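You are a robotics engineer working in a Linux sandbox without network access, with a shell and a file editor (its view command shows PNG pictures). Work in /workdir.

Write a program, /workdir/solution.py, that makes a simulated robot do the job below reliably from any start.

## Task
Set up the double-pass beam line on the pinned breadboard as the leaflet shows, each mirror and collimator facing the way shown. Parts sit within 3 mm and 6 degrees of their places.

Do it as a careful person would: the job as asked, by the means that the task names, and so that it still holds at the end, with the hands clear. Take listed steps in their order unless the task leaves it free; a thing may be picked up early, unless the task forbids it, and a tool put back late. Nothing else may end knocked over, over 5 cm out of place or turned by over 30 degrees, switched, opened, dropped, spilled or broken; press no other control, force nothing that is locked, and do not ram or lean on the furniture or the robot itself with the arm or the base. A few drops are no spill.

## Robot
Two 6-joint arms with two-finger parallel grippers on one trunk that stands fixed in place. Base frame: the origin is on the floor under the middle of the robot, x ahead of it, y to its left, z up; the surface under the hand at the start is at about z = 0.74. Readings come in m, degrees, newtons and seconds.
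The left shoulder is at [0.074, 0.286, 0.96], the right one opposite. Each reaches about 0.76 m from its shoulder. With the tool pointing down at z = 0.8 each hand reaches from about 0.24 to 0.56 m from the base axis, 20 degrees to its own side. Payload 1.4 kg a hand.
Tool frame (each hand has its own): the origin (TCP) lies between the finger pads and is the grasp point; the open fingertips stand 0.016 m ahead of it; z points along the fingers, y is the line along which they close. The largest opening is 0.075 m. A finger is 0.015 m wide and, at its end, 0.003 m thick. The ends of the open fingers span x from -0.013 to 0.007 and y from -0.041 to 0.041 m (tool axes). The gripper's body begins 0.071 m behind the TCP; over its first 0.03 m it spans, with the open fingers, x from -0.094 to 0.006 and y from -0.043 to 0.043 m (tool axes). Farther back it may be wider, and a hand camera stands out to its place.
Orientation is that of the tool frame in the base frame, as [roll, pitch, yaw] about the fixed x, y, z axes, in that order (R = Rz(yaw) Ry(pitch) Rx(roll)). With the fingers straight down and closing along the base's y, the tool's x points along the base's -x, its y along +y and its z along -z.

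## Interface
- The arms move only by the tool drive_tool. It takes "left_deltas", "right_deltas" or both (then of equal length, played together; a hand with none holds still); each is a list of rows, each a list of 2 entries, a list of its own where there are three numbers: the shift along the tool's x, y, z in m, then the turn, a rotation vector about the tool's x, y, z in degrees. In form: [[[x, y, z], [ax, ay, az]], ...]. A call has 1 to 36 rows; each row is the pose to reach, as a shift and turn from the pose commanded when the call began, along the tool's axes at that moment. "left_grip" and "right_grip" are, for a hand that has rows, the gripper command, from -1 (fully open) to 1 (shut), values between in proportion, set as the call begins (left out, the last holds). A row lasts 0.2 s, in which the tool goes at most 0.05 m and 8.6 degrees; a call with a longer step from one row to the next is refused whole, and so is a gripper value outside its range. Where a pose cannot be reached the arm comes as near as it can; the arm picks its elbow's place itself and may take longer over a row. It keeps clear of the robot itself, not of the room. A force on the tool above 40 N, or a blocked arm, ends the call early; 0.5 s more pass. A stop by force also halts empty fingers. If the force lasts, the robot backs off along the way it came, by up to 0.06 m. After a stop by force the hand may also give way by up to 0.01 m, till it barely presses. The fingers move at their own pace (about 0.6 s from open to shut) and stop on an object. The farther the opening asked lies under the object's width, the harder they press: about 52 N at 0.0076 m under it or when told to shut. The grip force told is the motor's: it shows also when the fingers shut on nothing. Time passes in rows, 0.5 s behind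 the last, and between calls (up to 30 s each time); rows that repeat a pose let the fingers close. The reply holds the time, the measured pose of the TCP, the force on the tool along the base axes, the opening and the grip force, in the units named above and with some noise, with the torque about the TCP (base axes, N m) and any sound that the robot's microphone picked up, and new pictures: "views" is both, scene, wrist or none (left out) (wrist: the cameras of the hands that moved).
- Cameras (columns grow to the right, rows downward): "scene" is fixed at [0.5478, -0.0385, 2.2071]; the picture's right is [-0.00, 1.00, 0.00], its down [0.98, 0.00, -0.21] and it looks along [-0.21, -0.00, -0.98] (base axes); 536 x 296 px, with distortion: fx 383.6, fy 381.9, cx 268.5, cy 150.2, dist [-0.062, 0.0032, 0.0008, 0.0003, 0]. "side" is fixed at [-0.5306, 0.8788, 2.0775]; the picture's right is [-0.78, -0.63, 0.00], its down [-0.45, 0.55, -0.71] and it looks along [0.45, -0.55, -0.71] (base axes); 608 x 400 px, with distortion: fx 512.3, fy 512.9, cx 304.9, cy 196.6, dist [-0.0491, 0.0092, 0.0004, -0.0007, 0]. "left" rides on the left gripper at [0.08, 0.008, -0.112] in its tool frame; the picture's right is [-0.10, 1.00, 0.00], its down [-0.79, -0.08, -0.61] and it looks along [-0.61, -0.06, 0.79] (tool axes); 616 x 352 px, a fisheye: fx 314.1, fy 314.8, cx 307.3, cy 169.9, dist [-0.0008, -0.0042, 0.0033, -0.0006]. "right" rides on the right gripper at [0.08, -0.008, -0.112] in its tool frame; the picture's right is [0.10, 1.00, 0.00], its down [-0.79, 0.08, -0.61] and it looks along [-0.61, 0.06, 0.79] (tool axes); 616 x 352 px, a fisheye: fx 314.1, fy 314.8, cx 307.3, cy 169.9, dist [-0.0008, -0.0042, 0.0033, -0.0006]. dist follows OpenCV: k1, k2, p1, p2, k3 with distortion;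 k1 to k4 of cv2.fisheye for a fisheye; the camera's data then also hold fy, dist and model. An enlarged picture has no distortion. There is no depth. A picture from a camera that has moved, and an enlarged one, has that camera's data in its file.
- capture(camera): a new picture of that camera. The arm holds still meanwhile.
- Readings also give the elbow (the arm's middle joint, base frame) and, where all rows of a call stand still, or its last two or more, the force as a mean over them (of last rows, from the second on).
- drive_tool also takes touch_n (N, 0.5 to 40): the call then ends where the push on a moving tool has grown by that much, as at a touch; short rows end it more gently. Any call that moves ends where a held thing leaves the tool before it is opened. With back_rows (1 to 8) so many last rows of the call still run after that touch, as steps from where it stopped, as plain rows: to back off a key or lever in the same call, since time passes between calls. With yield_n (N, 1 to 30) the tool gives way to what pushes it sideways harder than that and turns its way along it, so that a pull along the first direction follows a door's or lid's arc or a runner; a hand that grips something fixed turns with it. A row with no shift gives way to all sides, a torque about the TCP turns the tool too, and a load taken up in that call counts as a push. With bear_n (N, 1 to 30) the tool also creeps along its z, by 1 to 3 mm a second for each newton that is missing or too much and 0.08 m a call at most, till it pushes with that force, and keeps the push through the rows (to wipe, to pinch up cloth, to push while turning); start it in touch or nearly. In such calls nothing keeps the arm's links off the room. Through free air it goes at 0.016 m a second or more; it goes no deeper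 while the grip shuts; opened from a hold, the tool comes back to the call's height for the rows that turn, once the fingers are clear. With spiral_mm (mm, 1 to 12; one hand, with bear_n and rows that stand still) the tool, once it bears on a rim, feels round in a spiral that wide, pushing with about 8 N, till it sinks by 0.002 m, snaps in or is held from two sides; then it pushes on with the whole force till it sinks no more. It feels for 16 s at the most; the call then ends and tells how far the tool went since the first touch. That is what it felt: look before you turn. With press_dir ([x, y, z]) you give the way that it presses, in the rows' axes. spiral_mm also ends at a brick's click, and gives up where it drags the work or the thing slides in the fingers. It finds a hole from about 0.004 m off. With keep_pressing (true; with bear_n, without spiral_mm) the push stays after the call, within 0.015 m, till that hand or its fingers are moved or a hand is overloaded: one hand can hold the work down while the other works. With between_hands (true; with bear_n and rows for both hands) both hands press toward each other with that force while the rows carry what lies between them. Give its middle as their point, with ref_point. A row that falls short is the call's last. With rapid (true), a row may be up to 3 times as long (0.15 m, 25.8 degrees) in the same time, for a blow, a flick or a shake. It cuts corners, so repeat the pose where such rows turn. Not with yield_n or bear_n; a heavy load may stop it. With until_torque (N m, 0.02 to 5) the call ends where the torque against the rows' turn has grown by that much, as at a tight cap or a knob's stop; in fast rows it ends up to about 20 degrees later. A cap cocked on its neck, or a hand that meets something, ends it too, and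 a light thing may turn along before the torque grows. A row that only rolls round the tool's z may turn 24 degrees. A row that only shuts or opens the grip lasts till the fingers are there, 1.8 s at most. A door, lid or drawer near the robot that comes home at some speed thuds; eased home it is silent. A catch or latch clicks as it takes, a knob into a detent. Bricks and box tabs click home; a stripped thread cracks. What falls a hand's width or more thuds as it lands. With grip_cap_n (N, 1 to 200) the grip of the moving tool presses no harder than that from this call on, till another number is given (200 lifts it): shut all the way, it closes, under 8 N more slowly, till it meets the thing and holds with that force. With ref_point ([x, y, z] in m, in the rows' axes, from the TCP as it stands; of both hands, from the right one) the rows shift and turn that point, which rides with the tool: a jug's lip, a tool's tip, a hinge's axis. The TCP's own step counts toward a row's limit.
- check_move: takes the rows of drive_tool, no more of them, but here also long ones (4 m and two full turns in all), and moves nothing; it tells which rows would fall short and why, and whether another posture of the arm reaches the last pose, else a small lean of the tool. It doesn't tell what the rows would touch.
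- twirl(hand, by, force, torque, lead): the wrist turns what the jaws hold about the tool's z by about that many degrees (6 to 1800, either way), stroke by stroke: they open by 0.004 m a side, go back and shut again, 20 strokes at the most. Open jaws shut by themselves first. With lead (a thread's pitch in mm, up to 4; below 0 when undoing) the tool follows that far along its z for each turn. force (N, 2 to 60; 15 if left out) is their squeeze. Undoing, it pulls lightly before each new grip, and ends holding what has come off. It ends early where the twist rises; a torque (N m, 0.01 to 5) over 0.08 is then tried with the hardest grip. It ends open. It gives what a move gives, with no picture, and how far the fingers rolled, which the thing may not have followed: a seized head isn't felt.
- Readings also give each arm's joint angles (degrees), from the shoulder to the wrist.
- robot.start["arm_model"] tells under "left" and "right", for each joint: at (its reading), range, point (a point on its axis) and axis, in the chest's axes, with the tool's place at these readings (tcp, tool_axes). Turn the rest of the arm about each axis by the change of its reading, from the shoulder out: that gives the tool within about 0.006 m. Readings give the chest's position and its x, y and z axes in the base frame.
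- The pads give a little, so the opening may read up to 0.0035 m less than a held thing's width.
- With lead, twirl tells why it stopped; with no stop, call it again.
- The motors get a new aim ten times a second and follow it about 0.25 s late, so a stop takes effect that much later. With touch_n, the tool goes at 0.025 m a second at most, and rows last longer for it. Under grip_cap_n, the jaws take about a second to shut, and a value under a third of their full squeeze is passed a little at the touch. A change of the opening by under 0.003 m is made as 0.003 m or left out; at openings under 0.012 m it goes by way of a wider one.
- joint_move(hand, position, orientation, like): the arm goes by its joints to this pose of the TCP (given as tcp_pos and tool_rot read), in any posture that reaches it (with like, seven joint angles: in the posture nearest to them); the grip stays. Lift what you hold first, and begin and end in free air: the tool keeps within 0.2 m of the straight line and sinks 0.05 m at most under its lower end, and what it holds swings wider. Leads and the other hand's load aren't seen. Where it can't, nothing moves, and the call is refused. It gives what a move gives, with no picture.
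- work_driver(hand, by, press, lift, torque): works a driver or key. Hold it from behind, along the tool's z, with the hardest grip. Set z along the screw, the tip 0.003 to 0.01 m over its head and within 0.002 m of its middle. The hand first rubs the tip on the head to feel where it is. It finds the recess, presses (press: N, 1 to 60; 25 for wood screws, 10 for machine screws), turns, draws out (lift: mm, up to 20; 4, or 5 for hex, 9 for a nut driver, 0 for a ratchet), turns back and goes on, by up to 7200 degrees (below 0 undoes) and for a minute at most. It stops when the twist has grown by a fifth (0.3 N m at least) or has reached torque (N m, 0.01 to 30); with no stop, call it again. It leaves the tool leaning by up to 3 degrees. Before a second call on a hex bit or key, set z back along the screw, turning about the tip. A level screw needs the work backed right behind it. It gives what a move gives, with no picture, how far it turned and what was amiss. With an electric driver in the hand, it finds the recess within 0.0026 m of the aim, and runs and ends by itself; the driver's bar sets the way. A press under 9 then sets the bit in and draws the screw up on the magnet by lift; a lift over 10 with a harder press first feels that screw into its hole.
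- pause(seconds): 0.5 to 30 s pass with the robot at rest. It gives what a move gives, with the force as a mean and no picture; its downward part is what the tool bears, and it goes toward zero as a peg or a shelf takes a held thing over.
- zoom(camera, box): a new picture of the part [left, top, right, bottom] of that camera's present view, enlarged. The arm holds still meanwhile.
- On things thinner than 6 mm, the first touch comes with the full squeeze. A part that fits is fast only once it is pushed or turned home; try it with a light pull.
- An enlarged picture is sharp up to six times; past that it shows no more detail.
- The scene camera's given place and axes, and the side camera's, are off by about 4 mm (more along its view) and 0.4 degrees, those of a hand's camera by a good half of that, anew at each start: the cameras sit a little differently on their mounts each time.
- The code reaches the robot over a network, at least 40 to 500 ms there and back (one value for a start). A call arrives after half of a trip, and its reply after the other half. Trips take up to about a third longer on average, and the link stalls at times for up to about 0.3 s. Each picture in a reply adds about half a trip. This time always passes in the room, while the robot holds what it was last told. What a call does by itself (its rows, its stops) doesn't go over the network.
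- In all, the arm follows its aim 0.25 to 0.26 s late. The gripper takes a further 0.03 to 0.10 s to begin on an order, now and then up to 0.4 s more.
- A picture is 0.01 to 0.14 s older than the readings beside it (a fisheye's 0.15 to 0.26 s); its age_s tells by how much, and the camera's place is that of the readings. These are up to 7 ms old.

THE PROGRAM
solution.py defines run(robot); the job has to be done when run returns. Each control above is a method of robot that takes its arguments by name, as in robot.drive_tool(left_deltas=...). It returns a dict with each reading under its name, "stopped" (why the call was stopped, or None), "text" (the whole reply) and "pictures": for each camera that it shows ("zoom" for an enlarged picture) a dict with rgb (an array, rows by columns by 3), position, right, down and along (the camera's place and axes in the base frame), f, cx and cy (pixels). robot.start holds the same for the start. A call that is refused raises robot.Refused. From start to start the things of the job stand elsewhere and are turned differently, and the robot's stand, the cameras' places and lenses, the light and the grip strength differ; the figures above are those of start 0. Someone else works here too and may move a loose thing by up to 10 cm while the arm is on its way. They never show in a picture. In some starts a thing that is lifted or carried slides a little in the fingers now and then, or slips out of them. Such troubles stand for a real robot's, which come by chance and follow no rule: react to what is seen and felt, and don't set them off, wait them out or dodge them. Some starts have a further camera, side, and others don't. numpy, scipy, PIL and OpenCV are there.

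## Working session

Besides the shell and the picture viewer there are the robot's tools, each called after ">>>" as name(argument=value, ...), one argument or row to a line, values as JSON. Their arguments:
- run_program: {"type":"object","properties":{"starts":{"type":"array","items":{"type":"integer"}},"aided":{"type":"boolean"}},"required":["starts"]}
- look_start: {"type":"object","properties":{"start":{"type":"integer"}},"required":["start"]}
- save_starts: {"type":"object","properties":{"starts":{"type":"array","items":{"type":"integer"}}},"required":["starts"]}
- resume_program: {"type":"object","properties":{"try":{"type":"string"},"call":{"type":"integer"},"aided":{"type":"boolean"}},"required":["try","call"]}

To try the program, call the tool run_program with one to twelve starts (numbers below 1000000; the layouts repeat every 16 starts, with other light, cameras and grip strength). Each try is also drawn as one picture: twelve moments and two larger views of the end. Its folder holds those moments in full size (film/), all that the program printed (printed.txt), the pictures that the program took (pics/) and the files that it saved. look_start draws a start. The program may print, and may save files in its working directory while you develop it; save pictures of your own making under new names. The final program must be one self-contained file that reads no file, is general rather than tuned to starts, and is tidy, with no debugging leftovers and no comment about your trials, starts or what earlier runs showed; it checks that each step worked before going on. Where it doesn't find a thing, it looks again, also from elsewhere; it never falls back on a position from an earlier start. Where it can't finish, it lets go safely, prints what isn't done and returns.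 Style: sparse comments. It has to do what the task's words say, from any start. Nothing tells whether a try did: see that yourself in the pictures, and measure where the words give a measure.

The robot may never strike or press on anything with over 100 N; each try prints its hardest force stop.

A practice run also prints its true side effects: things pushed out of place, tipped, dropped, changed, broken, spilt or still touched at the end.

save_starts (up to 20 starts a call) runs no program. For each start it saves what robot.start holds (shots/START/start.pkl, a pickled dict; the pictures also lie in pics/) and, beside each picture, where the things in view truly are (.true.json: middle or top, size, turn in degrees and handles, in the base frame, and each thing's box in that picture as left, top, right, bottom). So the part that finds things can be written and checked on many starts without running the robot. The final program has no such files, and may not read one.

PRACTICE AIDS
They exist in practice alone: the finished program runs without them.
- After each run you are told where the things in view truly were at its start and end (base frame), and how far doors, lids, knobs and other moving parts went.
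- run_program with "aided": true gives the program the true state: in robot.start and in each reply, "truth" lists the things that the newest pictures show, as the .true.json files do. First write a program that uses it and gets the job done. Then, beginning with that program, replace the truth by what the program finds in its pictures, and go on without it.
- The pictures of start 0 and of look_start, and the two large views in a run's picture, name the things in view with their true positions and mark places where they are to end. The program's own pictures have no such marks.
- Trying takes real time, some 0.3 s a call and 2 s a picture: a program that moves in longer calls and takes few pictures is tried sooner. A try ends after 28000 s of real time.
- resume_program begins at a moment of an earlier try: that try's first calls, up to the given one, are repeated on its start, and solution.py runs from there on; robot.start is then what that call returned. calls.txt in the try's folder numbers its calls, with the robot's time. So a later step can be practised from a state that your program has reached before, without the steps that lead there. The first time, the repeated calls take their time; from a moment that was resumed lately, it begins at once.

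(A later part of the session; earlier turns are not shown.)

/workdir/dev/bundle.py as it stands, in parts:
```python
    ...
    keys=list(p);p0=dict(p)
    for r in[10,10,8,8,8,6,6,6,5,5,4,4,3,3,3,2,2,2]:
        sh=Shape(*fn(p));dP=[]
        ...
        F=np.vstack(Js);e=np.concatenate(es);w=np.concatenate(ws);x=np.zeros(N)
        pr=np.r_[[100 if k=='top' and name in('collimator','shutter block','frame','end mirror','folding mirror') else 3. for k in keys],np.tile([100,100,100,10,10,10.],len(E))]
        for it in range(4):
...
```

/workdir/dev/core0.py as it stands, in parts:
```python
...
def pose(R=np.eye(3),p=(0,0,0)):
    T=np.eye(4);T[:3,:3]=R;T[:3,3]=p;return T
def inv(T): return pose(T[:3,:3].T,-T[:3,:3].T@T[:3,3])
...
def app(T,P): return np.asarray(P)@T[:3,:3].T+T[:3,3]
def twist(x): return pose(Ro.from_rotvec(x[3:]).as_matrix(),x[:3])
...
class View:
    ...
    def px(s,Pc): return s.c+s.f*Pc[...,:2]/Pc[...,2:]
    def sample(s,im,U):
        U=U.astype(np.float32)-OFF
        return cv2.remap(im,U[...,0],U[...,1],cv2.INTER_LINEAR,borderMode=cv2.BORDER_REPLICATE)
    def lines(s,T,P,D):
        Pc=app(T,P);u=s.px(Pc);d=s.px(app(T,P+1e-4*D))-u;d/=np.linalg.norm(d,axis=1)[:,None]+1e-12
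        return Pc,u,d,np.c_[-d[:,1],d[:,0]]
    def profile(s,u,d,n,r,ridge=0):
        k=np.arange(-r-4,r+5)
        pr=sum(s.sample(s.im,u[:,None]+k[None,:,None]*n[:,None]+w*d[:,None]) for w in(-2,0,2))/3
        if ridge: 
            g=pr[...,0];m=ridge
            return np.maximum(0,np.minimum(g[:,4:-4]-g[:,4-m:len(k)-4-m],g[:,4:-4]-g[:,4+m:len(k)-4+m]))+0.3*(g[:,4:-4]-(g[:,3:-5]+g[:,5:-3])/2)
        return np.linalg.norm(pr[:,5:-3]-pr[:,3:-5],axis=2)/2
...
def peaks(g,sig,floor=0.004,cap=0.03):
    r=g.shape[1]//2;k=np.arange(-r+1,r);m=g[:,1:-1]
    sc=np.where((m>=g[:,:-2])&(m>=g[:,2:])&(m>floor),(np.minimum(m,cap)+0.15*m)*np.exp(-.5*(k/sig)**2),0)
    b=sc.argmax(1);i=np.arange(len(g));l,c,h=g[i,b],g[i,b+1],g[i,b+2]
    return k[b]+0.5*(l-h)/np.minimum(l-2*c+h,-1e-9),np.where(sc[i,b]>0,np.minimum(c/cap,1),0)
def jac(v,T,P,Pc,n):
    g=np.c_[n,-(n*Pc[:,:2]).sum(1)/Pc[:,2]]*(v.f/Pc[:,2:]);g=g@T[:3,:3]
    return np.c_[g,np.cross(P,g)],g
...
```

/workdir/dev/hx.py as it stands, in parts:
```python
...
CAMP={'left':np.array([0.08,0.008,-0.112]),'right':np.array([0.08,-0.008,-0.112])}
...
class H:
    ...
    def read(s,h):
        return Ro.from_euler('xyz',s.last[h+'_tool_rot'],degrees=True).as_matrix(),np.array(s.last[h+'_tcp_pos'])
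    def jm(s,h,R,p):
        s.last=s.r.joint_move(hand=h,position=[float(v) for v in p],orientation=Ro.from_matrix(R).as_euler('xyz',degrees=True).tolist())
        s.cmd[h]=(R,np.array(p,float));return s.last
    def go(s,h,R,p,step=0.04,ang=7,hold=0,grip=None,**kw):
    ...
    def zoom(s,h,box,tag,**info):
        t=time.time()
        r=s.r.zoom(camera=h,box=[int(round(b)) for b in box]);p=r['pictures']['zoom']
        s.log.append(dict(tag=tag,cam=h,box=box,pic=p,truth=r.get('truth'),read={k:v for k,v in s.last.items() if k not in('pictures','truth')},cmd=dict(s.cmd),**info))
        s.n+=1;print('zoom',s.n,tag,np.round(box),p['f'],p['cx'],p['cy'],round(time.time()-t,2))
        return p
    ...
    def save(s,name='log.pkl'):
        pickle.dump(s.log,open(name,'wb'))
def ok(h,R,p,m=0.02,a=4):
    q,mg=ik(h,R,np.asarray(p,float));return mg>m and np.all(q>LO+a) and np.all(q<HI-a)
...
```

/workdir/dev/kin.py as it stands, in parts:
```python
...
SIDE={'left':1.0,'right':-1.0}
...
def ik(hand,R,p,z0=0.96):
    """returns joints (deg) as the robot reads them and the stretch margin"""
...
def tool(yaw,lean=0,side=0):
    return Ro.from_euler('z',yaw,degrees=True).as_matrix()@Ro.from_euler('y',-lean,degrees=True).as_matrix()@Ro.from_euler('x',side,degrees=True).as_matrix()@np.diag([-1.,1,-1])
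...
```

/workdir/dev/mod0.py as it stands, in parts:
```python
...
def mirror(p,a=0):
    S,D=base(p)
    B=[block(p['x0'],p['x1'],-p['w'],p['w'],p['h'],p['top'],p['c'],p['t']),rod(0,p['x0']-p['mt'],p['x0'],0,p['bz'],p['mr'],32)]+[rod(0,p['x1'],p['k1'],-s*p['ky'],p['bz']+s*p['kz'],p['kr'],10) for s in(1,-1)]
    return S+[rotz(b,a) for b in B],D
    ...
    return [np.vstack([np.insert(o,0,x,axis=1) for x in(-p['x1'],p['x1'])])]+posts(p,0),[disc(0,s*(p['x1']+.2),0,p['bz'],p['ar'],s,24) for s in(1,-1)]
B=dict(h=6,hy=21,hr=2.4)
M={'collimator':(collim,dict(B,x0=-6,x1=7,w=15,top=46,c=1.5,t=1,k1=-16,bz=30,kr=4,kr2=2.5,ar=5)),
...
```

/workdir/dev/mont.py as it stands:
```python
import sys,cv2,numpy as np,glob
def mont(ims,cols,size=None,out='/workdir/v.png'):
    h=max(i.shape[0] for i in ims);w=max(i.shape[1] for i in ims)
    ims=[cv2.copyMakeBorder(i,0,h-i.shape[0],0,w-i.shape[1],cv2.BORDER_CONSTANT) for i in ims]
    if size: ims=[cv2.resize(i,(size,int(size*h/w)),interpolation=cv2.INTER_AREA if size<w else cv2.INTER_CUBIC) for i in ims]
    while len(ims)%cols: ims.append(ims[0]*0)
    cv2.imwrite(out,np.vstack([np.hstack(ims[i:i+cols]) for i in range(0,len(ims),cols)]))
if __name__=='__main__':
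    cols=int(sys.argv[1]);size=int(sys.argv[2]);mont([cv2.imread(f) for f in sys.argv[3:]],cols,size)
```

View /workdir/v.png

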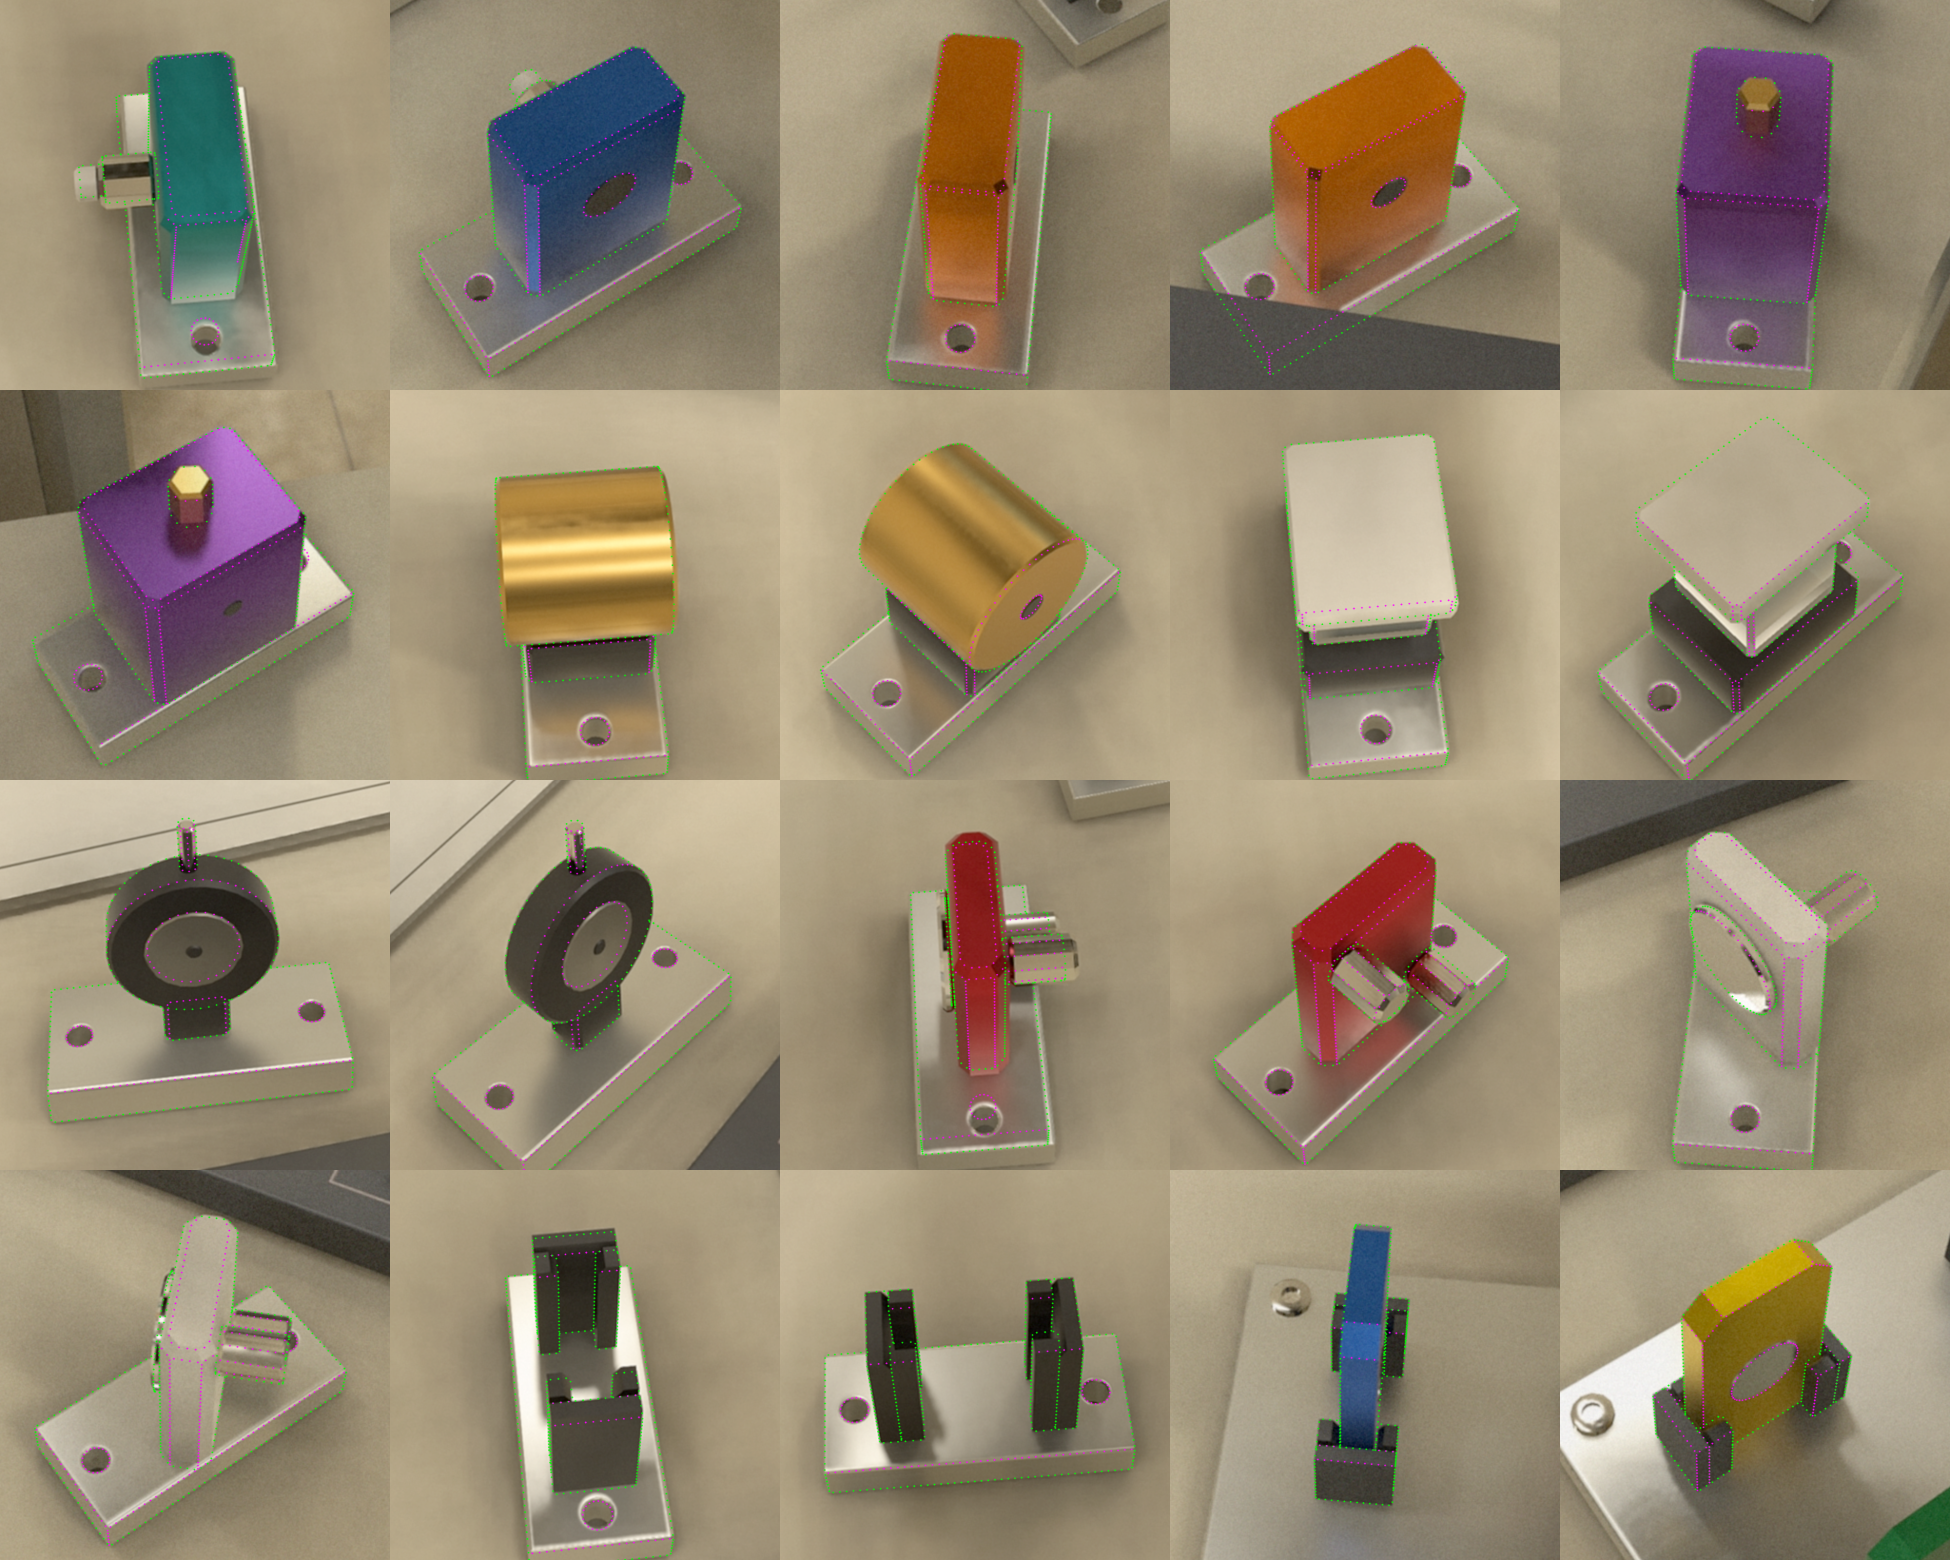

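```bash
cd /workdir/dev; python3 - <<'E'
s=open('mod0.py').read()
i=s.index("B=dict(h=6")
s=s[:i]+'''B=dict(h=8,hy=21.5,hr=2.4)
MI=dict(B,x0=-4,x1=5,w=14,top=46,c=2,t=1.4,mt=1.4,bz=30,mr=10.3,k1=15.8,ky=9,kz=11,kr=4)
M={'collimator':(collim,dict(B,x0=-7,x1=7,w=15,top=46,c=1.5,t=1,k1=-16,bz=30,kr=4,kr2=2.7,ar=5)),
'shutter block':(shutter,dict(B,x1=6.5,w=15,top=46,c=1.5,t=1,bz=30,ar=3.5)),
'modulator':(modul,dict(B,x1=12,w=15,top=44,c=1.5,t=1,bz=30,ar=2,t2=52,kr=3.4)),
'isolator':(isol,dict(B,x1=13.7,bz=30,r=14,bx=11,by=12,bt=20,ar=2.5)),
'splitter block':(split,dict(B,bx=12,by=15,bt=20,c=1.5,g=10,c0=40,cx=12,cy=15,top=44.7,c2=1.2)),
'iris mount':(iris,dict(B,x1=3.3,bz=30,r=15,bx=3.3,by=6,kr=1.5,ar=8)),
'end mirror':(mirror,MI),
'folding mirror':(lambda p:mirror(p,225),MI),
'slotted holder':(holder,dict(B,px=7,y0=9.5,y1=13.6,y2=17.3,pt=34,sx=3.35)),
'frame':(frame,dict(w=13,c=4,top=48,x1=3,bz=22,ar=7.3,px=7,y0=9.5,y1=13.6,y2=17.3,pt=16,sx=3.35)),
}
'''
open('mod0.py','w').write(s)
s=open('bundle.py').read()
s=s.replace("[100 if k=='top'","[300 if k=='h' or k=='top'").replace("for r in[10,10,8,8,8,6,6,6,5,5,4,4,3,3,3,2,2,2]","for r in[6,6,5,5,4,4,3,3,3,3,3,2,2,2,2,2,2]")
open('bundle.py','w').write(s)
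E
python3 bundle.py
cat > bboard.py <<'E'
import pickle
from core0 import *
from mont import mont
L=pickle.load(open('../runs/005_start0/log.pkl','rb'))
def bl(p):
    S=[];
    def seg(a,b,kind,n):
        t=(np.arange(n)+.5)/n;a=np.array(a,float);b=np.array(b,float)
        for k in t:S.append((*(a+(b-a)*k),0,*((b-a)/np.linalg.norm(b-a)),0,kind))
    st=[(43,168-42*k) for k in range(9)]+[(p['nx'],p['n%d'%k]) for k in range(4)]
    for x,y in st:
        for s in(1,-1):
            seg((x-25,y+s*p['w']),(x+25,y+s*p['w']),0,12);seg((x+s*p['l']+p['o'],y-11),(x+s*p['l']+p['o'],y+11),0,6)
    seg((p['rx'],166),(p['rx'],-166),1,60);seg((p['rx2'],40),(p['rx2'],-166),1,40);seg((40,p['ry']),(-40,p['ry']),1,15)
    seg((p['x1'],190),(p['x1'],-190),2,50);seg((75,p['y1']),(-75,p['y1']),2,30);seg((75,p['y0']),(-75,p['y0']),2,30);seg((p['x0'],190),(p['x0'],-190),2,50)
    S=np.array(S);return S[:,:3]/1000,S[:,3:6],S[:,6]
p=dict(nx=-43.,n0=42.,n1=-21.,n2=-84.,n3=-168.,w=13.,l=28.,o=0.,rx=43.,rx2=-43.,ry=42.,x1=78.,x0=-78.,y1=193.,y0=-193.)
E=[L[i] for i in(1,2,6,7,8,9,11)];Vs=[View(e['pic']) for e in E]
def meas(v,T,r,P,D,K):
    Pc,u,d,n=v.lines(T,P,D);g=np.where(K[:,None]==2,v.profile(u,d,n,r+1),v.profile(u,d,n,r+1,4))
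    e,w=peaks(g,r*.7,0.02,0.08);w*=((u>6)&(u<610)).all(1)&(Pc[:,2]>0.02)
    return (e,w)+jac(v,T,P,Pc,n)
Ts=[]
for v in Vs:
    T=inv(v.T)@pose(np.eye(3),[0.453,-0.057,0.75]);P,D,K=bl(p)
    g=v.im[...,0];m=cv2.GaussianBlur(np.clip(g-cv2.medianBlur((g*200).astype(np.uint8),15)/200,0,.1).astype(np.float32),(0,0),3);best=(-1,)
    for a in np.arange(-4,4.1,.4):
      for b in np.arange(-4,4.1,.4):
        for c in(-2,-1,0,1,2):
            T1=pose(Ro.from_rotvec([a,b,c],degrees=True).as_matrix())@T;u=v.px(app(T1,P[K<2]));ok=((u>0)&(u<615)).all(1)
            s=v.sample(m,u[ok][None]).sum()
            if s>best[0]:best=(s,T1)
    Ts.append(best[1])
keys=list(p)
for it,r in enumerate([14,12,10,8,6,6,4,4,3,3,3,2,2,2]):
    P,D,K=bl(p);dP=np.array([(bl(dict(p,**{k:p[k]+.01}))[0]-P)/.01 for k in keys]);N=len(keys)+6*len(E);Js=[];es=[];ws=[]
    for i,(v,T) in enumerate(zip(Vs,Ts)):
        e,w,J,g=meas(v,T,r,P,D,K);F=np.zeros((len(e),N));F[:,:len(keys)]=np.einsum('kni,ni->nk',dP,g);F[:,len(keys)+6*i:][:,:6]=J;Js.append(F);es.append(e);ws.append(w)
    F=np.vstack(Js);e=np.concatenate(es);w=np.concatenate(ws);x=np.zeros(N);pr=np.r_[[30 if it<4 else 1]*len(keys),np.tile([30,30,30,5,5,5.],len(E))]
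    for _ in range(4):
        ww=w/(1+((e-F@x)/max(0.6,r*0.3))**2)**2;x=np.linalg.solve(F.T@(F*ww[:,None])+np.diag(pr**2*r),F.T@(ww*e))
    for i,k in enumerate(keys):p[k]+=x[i]
    Ts=[T@twist(x[len(keys)+6*i:][:6]) for i,T in enumerate(Ts)]
print({k:round(float(v),2) for k,v in p.items()},np.median(abs(e-F@x)[w>.5]))
ims=[]
for v,T in zip(Vs,Ts):
    B=v.T@T;print(B[:3,3],Ro.from_matrix(B[:3,:3]).as_rotvec(degrees=True))
v,T=Vs[5],Ts[5];im=cv2.resize(v.rgb[:,:,::-1],None,fx=3,fy=3,interpolation=cv2.INTER_CUBIC)
pins=[(0.043+s*0.0215,0.168-.042*k,z) for k in range(9) for s in(1,-1) for z in(0,.006,.008)]
for x,y in v.px(app(T,np.vstack([bl(p)[0],pins]))): cv2.circle(im,(int((x+.5)*3*8-4),int((y+.5)*3*8-4)),12,(0,255,0),-1,cv2.LINE_AA,3)
cv2.imwrite('../v.png',im[400:1300,:1500])
pickle.dump(Ts,open('bT.pkl','wb'))
E
python3 bboard.py
```

```text
collimator {'h': 8.0, 'hy': 21.67, 'hr': 2.5, 'x0': -6.93, 'x1': 7.15, 'w': 15.04, 'top': 46.0, 'c': 1.51, 't': 0.73, 'k1': -15.9, 'bz': 30.4, 'kr': 4.11, 'kr2': 2.74, 'ar': 5.16}
    [0.48, 0.52, 0.49, 0.44, 0.43, 0.44, 0.54, 0.48, 0.49, 0.44, 0.45]
shutter block {'h': 8.0, 'hy': 21.65, 'hr': 2.58, 'x1': 6.53, 'w': 15.1, 'top': 46.0, 'c': 0.97, 't': 0.39, 'bz': 29.4, 'ar': 3.46}
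    [0.46, 0.47, 0.46, 0.39]
modulator {'h': 8.0, 'hy': 21.73, 'hr': 2.49, 'x1': 12.04, 'w': 15.02, 'top': 43.92, 'c': 1.48, 't': 0.93, 'bz': 30.18, 'ar': 1.87, 't2': 51.4, 'kr': 3.48}
    [0.46, 0.45, 0.47, 0.4, 0.48]
isolator {'h': 8.0, 'hy': 21.74, 'hr': 2.54, 'x1': 13.66, 'bz': 29.82, 'r': 14.07, 'bx': 11.34, 'by': 11.82, 'bt': 20.97, 'ar': 2.6}
    [0.58, 0.55, 0.58, 0.5, 0.55]
splitter block {'h': 8.0, 'hy': 21.74, 'hr': 2.53, 'bx': 11.47, 'by': 15.1, 'bt': 20.3, 'c': 0.89, 'g': 9.96, 'c0': 40.17, 'cx': 11.84, 'cy': 14.91, 'top': 44.48, 'c2': 0.96}
    [0.61, 0.49, 0.53, 0.48, 0.45]
iris mount {'h': 8.0, 'hy': 21.75, 'hr': 2.45, 'x1': 3.27, 'bz': 30.0, 'r': 15.04, 'bx': 3.59, 'by': 5.98, 'kr': 1.5, 'ar': 8.09}
    [0.49, 0.42]
end mirror {'h': 8.0, 'hy': 21.63, 'hr': 2.49, 'x0': -4.02, 'x1': 5.04, 'w': 14.05, 'top': 46.0, 'c': 2.02, 't': 1.05, 'mt': 1.47, 'bz': 29.82, 'mr': 10.31, 'k1': 15.35, 'ky': 9.01, 'kz': 11.24, 'kr': 4.04}
    [0.58, 0.53, 0.47, 0.42, 0.44, 0.46]
folding mirror {'h': 8.0, 'hy': 21.64, 'hr': 2.53, 'x0': -4.01, 'x1': 5.12, 'w': 14.13, 'top': 46.0, 'c': 2.03, 't': 1.34, 'mt': 1.39, 'bz': 29.55, 'mr': 10.49, 'k1': 15.91, 'ky': 8.97, 'kz': 11.01, 'kr': 3.96}
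    [0.46, 0.41, 0.44, 0.43, 0.42]
slotted holder {'h': 7.99, 'hy': 21.76, 'hr': 2.54, 'px': 7.04, 'y0': 9.5, 'y1': 13.54, 'y2': 17.3, 'pt': 34.3, 'sx': 3.36}
    [0.6, 0.72, 0.6, 0.49, 0.5, 0.76, 0.62, 0.49, 0.49, 0.52, 0.71, 0.51]
frame {'w': 13.1, 'c': 4.0, 'top': 48.0, 'x1': 3.01, 'bz': 21.8, 'ar': 7.28, 'px': 7.01, 'y0': 9.49, 'y1': 13.56, 'y2': 17.29, 'pt': 16.04, 'sx': 3.32}
    [0.71, 0.62, 0.65, 0.55, 0.52, 0.68, 0.62, 0.67, 0.53, 0.54]
{'nx': -42.95, 'n0': 42.0, 'n1': -20.95, 'n2': -83.93, 'n3': -167.93, 'w': 12.86, 'l': 27.86, 'o': -0.0, 'rx': 43.01, 'rx2': -42.95, 'ry': 41.97, 'x1': 79.03, 'x0': -79.09, 'y1': 193.93, 'y0': -193.93} 0.050948950066265694
[ 0.452 -0.059  0.752] [0.993 2.343 0.041]
[ 0.453 -0.059  0.752] [1.038 2.214 0.069]
[ 0.443 -0.067  0.745] [-0.131  4.405 -0.008]
[ 0.458 -0.058  0.755] [1.674 1.87  0.209]
[ 0.457 -0.057  0.756] [1.693 1.497 0.242]
[ 0.459 -0.059  0.753] [1.153 1.597 0.351]
[ 0.458 -0.059  0.753] [1.123 1.776 0.412]
```

View /workdir/v.png

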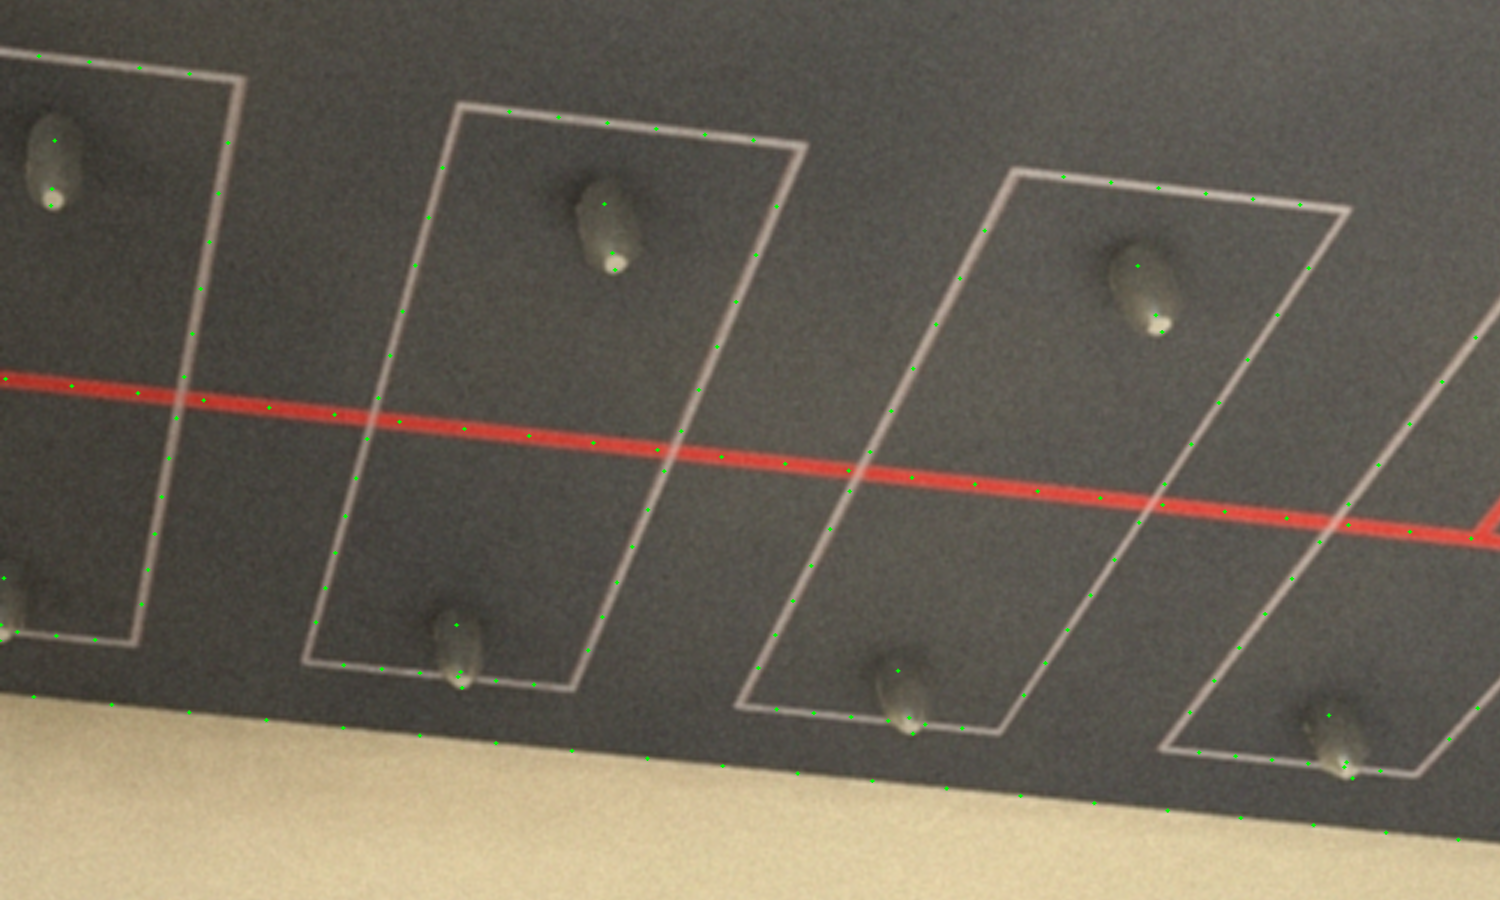

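```bash
cd /workdir/dev; cat >> kin.py <<'E'
def fk(hand,q,z0=0.96):
    s=SIDE[hand];q=np.radians(q)
    r=lambda ax,a:Ro.from_rotvec(np.eye(3)[ax]*a).as_matrix()
    R=r(2,-s*q[0]);p=np.array([0.06,0.3*s,z0])+R@[0.02,0,0]
    R=R@r(1,q[1]);p=p+R@[0,0,0.264]
    R=R@r(1,q[2]-np.pi/2);p=p+R@[0.245,0,0.06]
    R=R@r(1,q[3]);p=p+R@[0.074,0,0]
    R=R@r(2,s*(q[4]-np.pi/2))@r(0,-s*q[5])
    p=p+R@[0.1663,0,-0.044]
    return R@np.array([[0,0,1],[0,1,0],[-1,0,0.]]),p
E
python3 -c "
from kin import *
for h in SIDE:
    q=np.array([20,30,70,60,100,40.]);print(ik(h,*fk(h,q)))"
cat > ../solution.py <<'E'
import sys; sys.path.insert(0,'/workdir/dev')
from hx import *
def run(robot):
    x=H(robot);rng=np.random.default_rng(1)
    T={t['name']:t for t in robot.start['truth']}
    b=np.array(T['framed lens']['centre'])+[-0.039,0.276,-0.02]
    park={'left':[0.3,0.45,0.95],'right':[0.3,-0.45,0.95]}
    for h in SIDE: x.jm(h,tool(0),park[h])
    h='right'
    p=b+[0.02,-0.08,0.09];R=tool(0,15)
    x.jm(h,R,p+[0,0,0.05]);x.go(h,R,p,hold=1)
    q0,_=ik(h,R,p)
    sc=np.array([.15,.15,.15,.25,.25,.25])
    for k in list(range(0,14))+list(range(14,-14,-1))+list(range(-14,1,2)):
        x.go(h,*fk(h,q0+sc*k))
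        x.zoom(h,[188,0,428,240],'step')
    for k in range(3):
        x.last=robot.pause(seconds=1.0);x.zoom(h,[188,0,428,240],'step')
    for h in ['right','left']:
        n=0
        while n<30:
            yaw=rng.uniform(-90,90);lean=rng.uniform(-10,35)
            R=tool(yaw,lean,rng.uniform(-10,10))
            tgt=b+[rng.uniform(-.03,.03),rng.uniform(-.12,.12),0]
            d=R@[-0.35,0,0.937];c=tgt-d*rng.uniform(0.17,0.32);p=c-R@CAMP[h]
            if p[2]<0.84 or c[2]<0.88 or p[0]>b[0]+0.08 or not ok(h,R,p): continue
            try: x.jm(h,R,p+[0,0,0.03])
            except robot.Refused as e: print(e);continue
            x.go(h,R,p,hold=1);n+=1
            x.zoom(h,[168,0,448,280],'cal')
        x.jm(h,tool(0),park[h])
    pickle.dump(b,open('b.pkl','wb'))
    x.save()
E
```

```text
(array([ 20.,  30.,  70.,  60., 100.,  40.]), np.float64(0.06090032488004099))
(array([ 20.,  30.,  70.,  60., 100.,  40.]), np.float64(0.06090032488004099))
```

>>> run_program(
  starts=[0,1,10],
  aided=true,
)

```text
start 0: the program ran to its end; ended at 202 s after 292 calls; force stops 0; side effects: none; picture: runs/007_start0/film.png
truly, at the start (base frame, m): input collimator middle [0.378, 0.308, 0.763], turned 151.0 degrees; isolator middle [0.306, 0.056, 0.762], turned -73.0 degrees; splitter block middle [0.293, 0.169, 0.762], turned 0.0 degrees; modulator middle [0.245, -0.396, 0.766], turned -67.0 degrees; iris mount middle [0.57, 0.077, 0.767], turned -5.0 degrees; end mirror middle [0.472, 0.277, 0.763], turned -162.0 degrees; folding mirror middle [0.329, -0.214, 0.763], turned 61.0 degrees; shutter block middle [0.235, -0.036, 0.763], turned -138.0 degrees; output collimator middle [0.319, -0.357, 0.763], turned 174.0 degrees; slotted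 holder middle [0.385, 0.176, 0.757], turned -15.0 degrees; slotted holder middle [0.467, 0.196, 0.757], turned -153.0 degrees; slotted holder middle [0.246, 0.275, 0.757], turned -73.0 degrees; slotted holder middle [0.277, -0.095, 0.757], turned 80.0 degrees; half-wave plate middle [0.489, -0.374, 0.77], turned -90.0 degrees; framed lens middle [0.489, -0.326, 0.77], turned -90.0 degrees; quarter-wave plate middle [0.417, -0.326, 0.77], turned -90.0 degrees
truly, at the end (base frame, m): input collimator middle [0.378, 0.308, 0.763], turned 151.0 degrees; isolator middle [0.306, 0.056, 0.762], turned -73.0 degrees; splitter block middle [0.293, 0.169, 0.762], turned 0.0 degrees; modulator middle [0.245, -0.396, 0.766], turned -67.0 degrees; iris mount middle [0.57, 0.077, 0.767], turned -5.0 degrees; end mirror middle [0.472, 0.277, 0.763], turned -162.0 degrees; folding mirror middle [0.329, -0.214, 0.763], turned 61.0 degrees; shutter block middle [0.235, -0.036, 0.763], turned -138.0 degrees; output collimator middle [0.319, -0.357, 0.763], turned 174.0 degrees; slotted holder middle [0.385, 0.176, 0.757], turned -15.0 degrees; slotted holder middle [0.467, 0.196, 0.757], turned -153.0 degrees; slotted holder middle [0.246, 0.275, 0.757], turned -73.0 degrees; slotted holder middle [0.277, -0.095, 0.757], turned 80.0 degrees; half-wave plate middle [0.489, -0.374, 0.77], turned -90.0 degrees; framed lens middle [0.489, -0.326, 0.77], turned -90.0 degrees; quarter-wave plate middle [0.417, -0.326, 0.77], turned -90.0 degrees

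zoom 67 cal [168   0 448 280] 573.5 306.0 381.7 0.87
zoom 68 cal [168   0 448 280] 573.5 306.0 381.7 1.16
zoom 69 cal [168   0 448 280] 573.5 306.0 381.7 0.91
zoom 70 cal [168   0 448 280] 573.5 306.0 381.7 0.94
zoom 71 cal [168   0 448 280] 573.5 306.0 381.7 0.83
zoom 72 cal [168   0 448 280] 573.5 306.0 381.7 0.74
zoom 73 cal [168   0 448 280] 573.5 306.0 381.7 1.0
zoom 74 cal [168   0 448 280] 573.5 306.0 381.7 0.87
zoom 75 cal [168   0 448 280] 573.5 306.0 381.7 0.8
zoom 76 cal [168   0 448 280] 573.5 306.0 381.7 0.67
zoom 77 cal [168   0 448 280] 573.5 306.0 381.7 0.81
zoom 78 cal [168   0 448 280] 573.5 306.0 381.7 0.86
zoom 79 cal [168   0 448 280] 573.5 306.0 381.7 0.8
zoom 80 cal [168   0 448 280] 573.5 306.0 381.7 0.86
zoom 81 cal [168   0 448 280] 573.5 306.0 381.7 0.94
zoom 82 cal [168   0 448 280] 573.5 306.0 381.7 0.91
zoom 83 cal [168   0 448 280] 573.5 306.0 381.7 0.85
zoom 84 cal [168   0 448 280] 573.5 306.0 381.7 1.04
zoom 85 cal [168   0 448 280] 573.5 306.0 381.7 0.92
zoom 86 cal [168   0 448 280] 573.5 306.0 381.7 0.89
zoom 87 cal [168   0 448 280] 573.5 306.0 381.7 0.96
zoom 88 cal [168   0 448 280] 573.5 306.0 381.7 0.77
zoom 89 cal [168   0 448 280] 573.5 306.0 381.7 0.85
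zoom 90 cal [168   0 448 280] 573.5 306.0 381.7 0.96
zoom 91 cal [168   0 448 280] 573.5 306.0 381.7 0.85
zoom 92 cal [168   0 448 280] 573.5 306.0 381.7 0.8
zoom 93 cal [168   0 448 280] 573.5 306.0 381.7 0.79
zoom 94 cal [168   0 448 280] 573.5 306.0 381.7 1.05
zoom 95 cal [168   0 448 280] 573.5 306.0 381.7 0.85
zoom 96 cal [168   0 448 280] 573.5 306.0 381.7 0.8
zoom 97 cal [168   0 448 280] 573.5 306.0 381.7 0.79
zoom 98 cal [168   0 448 280] 573.5 306.0 381.7 0.99
zoom 99 cal [168   0 448 280] 573.5 306.0 381.7 0.82
zoom 100 cal [168   0 448 280] 573.5 306.0 381.7 0.84
zoom 101 cal [168   0 448 280] 573.5 306.0 381.7 0.85
zoom 102 cal [168   0 448 280] 573.5 306.0 381.7 1.03
zoom 103 cal [168   0 448 280] 573.5 306.0 381.7 0.85
zoom 104 cal [168   0 448 280] 573.5 306.0 381.7 0.73
zoom 105 cal [168   0 448 280] 573.5 306.0 381.7 0.79
zoom 106 cal [168   0 448 280] 573.5 306.0 381.7 0.7
zoom 107 cal [168   0 448 280] 573.5 306.0 381.7 0.73
zoom 108 cal [168   0 448 280] 573.5 306.0 381.7 0.81
zoom 109 cal [168   0 448 280] 573.5 306.0 381.7 0.76
zoom 110 cal [168   0 448 280] 573.5 306.0 381.7 0.72
zoom 111 cal [168   0 448 280] 573.5 306.0 381.7 1.27
zoom 112 cal [168   0 448 280] 573.5 306.0 381.7 0.79
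zoom 113 cal [168   0 448 280] 573.5 306.0 381.7 0.79

start 1: the program crashed; ended at 3 s after 3 calls; force stops 0; side effects: none; picture: runs/007_start1/film.png
truly, at the start (base frame, m): input collimator middle [0.622, -0.057, 0.763], turned 20.0 degrees; isolator middle [0.279, -0.2, 0.762], turned -14.0 degrees; splitter block middle [0.373, 0.127, 0.762], turned 130.0 degrees; modulator middle [0.352, -0.053, 0.766], turned -179.0 degrees; iris mount middle [0.374, 0.223, 0.767], turned -165.0 degrees; end mirror middle [0.306, 0.242, 0.763], turned 8.0 degrees; folding mirror middle [0.356, -0.242, 0.763], turned 139.0 degrees; shutter block middle [0.439, 0.302, 0.763], turned -132.0 degrees; output collimator middle [0.273, -0.125, 0.763], turned -130.0 degrees; slotted holder middle [0.608, 0.256, 0.757], turned -152.0 degrees; slotted holder middle [0.372, 0.416, 0.757], turned 58.0 degrees; slotted holder middle [0.532, 0.307, 0.757], turned 48.0 degrees; slotted holder middle [0.36, 0.046, 0.757], turned 27.0 degrees; half-wave plate middle [0.539, -0.274, 0.77], turned -90.0 degrees; framed lens middle [0.539, -0.226, 0.77], turned -90.0 degrees; quarter-wave plate middle [0.467, -0.226, 0.77], turned -90.0 degrees
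truly, at the end (base frame, m): input collimator middle [0.622, -0.057, 0.763], turned 20.0 degrees; isolator middle [0.279, -0.2, 0.762], turned -14.0 degrees; splitter block middle [0.373, 0.127, 0.762], turned 130.0 degrees; modulator middle [0.352, -0.053, 0.766], turned -179.0 degrees; iris mount middle [0.374, 0.223, 0.767], turned -165.0 degrees; end mirror middle [0.306, 0.242, 0.763], turned 8.0 degrees; folding mirror middle [0.356, -0.242, 0.763], turned 139.0 degrees; shutter block middle [0.439, 0.302, 0.763], turned -132.0 degrees; output collimator middle [0.273, -0.125, 0.763], turned -130.0 degrees; slotted holder middle [0.608, 0.256, 0.757], turned -152.0 degrees; slotted holder middle [0.372, 0.416, 0.757], turned 58.0 degrees; slotted holder middle [0.532, 0.307, 0.757], turned 48.0 degrees; slotted holder middle [0.36, 0.046, 0.757], turned 27.0 degrees; half-wave plate middle [0.539, -0.274, 0.77], turned -90.0 degrees; framed lens middle [0.539, -0.226, 0.77], turned -90.0 degrees; quarter-wave plate middle [0.467, -0.226, 0.77], turned -90.0 degrees
Traceback (most recent call last):
  File "solution.py", line 11, in run
    x.jm(h,R,p+[0,0,0.05]);x.go(h,R,p,hold=1)
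    ~~~~^^^^^^^^^^^^^^^^^^
  File "/workdir/dev/hx.py", line 17, in jm
    s.last=s.r.joint_move(hand=h,position=[float(v) for v in p],orientation=Ro.from_matrix(R).as_euler('xyz',degrees=True).tolist())
           ~~~~~~~~~~~~~~^^^^^^^^^^^^^^^^^^^^^^^^^^^^^^^^^^^^^^^^^^^^^^^^^^^^^^^^^^^^^^^^^^^^^^^^^^^^^^^^^^^^^^^^^^^^^^^^^^^^^^^^^^^
Refused: it found no way there; nothing moved

start 10: the program ran to its end; ended at 251 s after 292 calls; force stops 0; side effects: none; picture: runs/007_start10/film.png
truly, at the start (base frame, m): input collimator middle [0.245, 0.052, 0.763], turned -92.0 degrees; isolator middle [0.215, -0.268, 0.762], turned 12.0 degrees; splitter block middle [0.293, 0.319, 0.762], turned 129.0 degrees; modulator middle [0.28, -0.033, 0.766], turned -164.0 degrees; iris mount middle [0.199, 0.184, 0.767], turned -101.0 degrees; end mirror middle [0.541, 0.28, 0.763], turned 121.0 degrees; folding mirror middle [0.529, -0.24, 0.763], turned 62.0 degrees; shutter block middle [0.216, 0.374, 0.763], turned 126.0 degrees; output collimator middle [0.263, -0.151, 0.763], turned -134.0 degrees; slotted holder middle [0.265, 0.248, 0.757], turned 70.0 degrees; slotted holder middle [0.376, 0.301, 0.757], turned -62.0 degrees; slotted holder middle [0.466, 0.367, 0.757], turned -134.0 degrees; slotted holder middle [0.536, -0.028, 0.757], turned -55.0 degrees; half-wave plate middle [0.439, -0.274, 0.77], turned -90.0 degrees; framed lens middle [0.439, -0.226, 0.77], turned -90.0 degrees; quarter-wave plate middle [0.367, -0.226, 0.77], turned -90.0 degrees
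truly, at the end (base frame, m): input collimator middle [0.245, 0.052, 0.763], turned -92.0 degrees; isolator middle [0.215, -0.268, 0.762], turned 12.0 degrees; splitter block middle [0.293, 0.319, 0.762], turned 129.0 degrees; modulator middle [0.28, -0.033, 0.766], turned -164.0 degrees; iris mount middle [0.199, 0.184, 0.767], turned -101.0 degrees; end mirror middle [0.541, 0.28, 0.763], turned 121.0 degrees; folding mirror middle [0.529, -0.24, 0.763], turned 62.0 degrees; shutter block middle [0.216, 0.374, 0.763], turned 126.0 degrees; output collimator middle [0.263, -0.151, 0.763], turned -134.0 degrees; slotted holder middle [0.265, 0.248, 0.757], turned 70.0 degrees; slotted holder middle [0.376, 0.301, 0.757], turned -62.0 degrees; slotted holder middle [0.466, 0.367, 0.757], turned -134.0 degrees; slotted holder middle [0.536, -0.028, 0.757], turned -55.0 degrees; half-wave plate middle [0.439, -0.274, 0.77], turned -90.0 degrees; framed lens middle [0.439, -0.226, 0.77], turned -90.0 degrees; quarter-wave plate middle [0.367, -0.226, 0.77], turned -90.0 degrees
zoom 67 cal [168   0 448 280] 573.5 306.0 381.7 1.1
zoom 68 cal [168   0 448 280] 573.5 306.0 381.7 0.96
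zoom 69 cal [168   0 448 280] 573.5 306.0 381.7 0.88
zoom 70 cal [168   0 448 280] 573.5 306.0 381.7 0.83
zoom 71 cal [168   0 448 280] 573.5 306.0 381.7 0.97
zoom 72 cal [168   0 448 280] 573.5 306.0 381.7 0.95
zoom 73 cal [168   0 448 280] 573.5 306.0 381.7 0.88
zoom 74 cal [168   0 448 280] 573.5 306.0 381.7 1.04
zoom 75 cal [168   0 448 280] 573.5 306.0 381.7 1.06
zoom 76 cal [168   0 448 280] 573.5 306.0 381.7 1.05
zoom 77 cal [168   0 448 280] 573.5 306.0 381.7 0.97
zoom 78 cal [168   0 448 280] 573.5 306.0 381.7 1.0
zoom 79 cal [168   0 448 280] 573.5 306.0 381.7 0.95
zoom 80 cal [168   0 448 280] 573.5 306.0 381.7 0.94
zoom 81 cal [168   0 448 280] 573.5 306.0 381.7 1.05
zoom 82 cal [168   0 448 280] 573.5 306.0 381.7 1.03
zoom 83 cal [168   0 448 280] 573.5 306.0 381.7 1.05
zoom 84 cal [168   0 448 280] 573.5 306.0 381.7 1.01
zoom 85 cal [168   0 448 280] 573.5 306.0 381.7 0.94
zoom 86 cal [168   0 448 280] 573.5 306.0 381.7 0.98
zoom 87 cal [168   0 448 280] 573.5 306.0 381.7 0.93
zoom 88 cal [168   0 448 280] 573.5 306.0 381.7 1.05
zoom 89 cal [168   0 448 280] 573.5 306.0 381.7 0.97
zoom 90 cal [168   0 448 280] 573.5 306.0 381.7 1.01
zoom 91 cal [168   0 448 280] 573.5 306.0 381.7 0.96
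zoom 92 cal [168   0 448 280] 573.5 306.0 381.7 0.93
zoom 93 cal [168   0 448 280] 573.5 306.0 381.7 0.89
zoom 94 cal [168   0 448 280] 573.5 306.0 381.7 0.9
zoom 95 cal [168   0 448 280] 573.5 306.0 381.7 0.85
zoom 96 cal [168   0 448 280] 573.5 306.0 381.7 0.9
zoom 97 cal [168   0 448 280] 573.5 306.0 381.7 0.91
zoom 98 cal [168   0 448 280] 573.5 306.0 381.7 1.01
zoom 99 cal [168   0 448 280] 573.5 306.0 381.7 0.92
zoom 100 cal [168   0 448 280] 573.5 306.0 381.7 0.85
zoom 101 cal [168   0 448 280] 573.5 306.0 381.7 0.93
zoom 102 cal [168   0 448 280] 573.5 306.0 381.7 0.85
zoom 103 cal [168   0 448 280] 573.5 306.0 381.7 0.87
zoom 104 cal [168   0 448 280] 573.5 306.0 381.7 0.82
zoom 105 cal [168   0 448 280] 573.5 306.0 381.7 0.9
zoom 106 cal [168   0 448 280] 573.5 306.0 381.7 0.84
zoom 107 cal [168   0 448 280] 573.5 306.0 381.7 0.96
zoom 108 cal [168   0 448 280] 573.5 306.0 381.7 0.85
zoom 109 cal [168   0 448 280] 573.5 306.0 381.7 0.83
zoom 110 cal [168   0 448 280] 573.5 306.0 381.7 0.75
zoom 111 cal [168   0 448 280] 573.5 306.0 381.7 0.77
zoom 112 cal [168   0 448 280] 573.5 306.0 381.7 0.74
zoom 113 cal [168   0 448 280] 573.5 306.0 381.7 0.73
```

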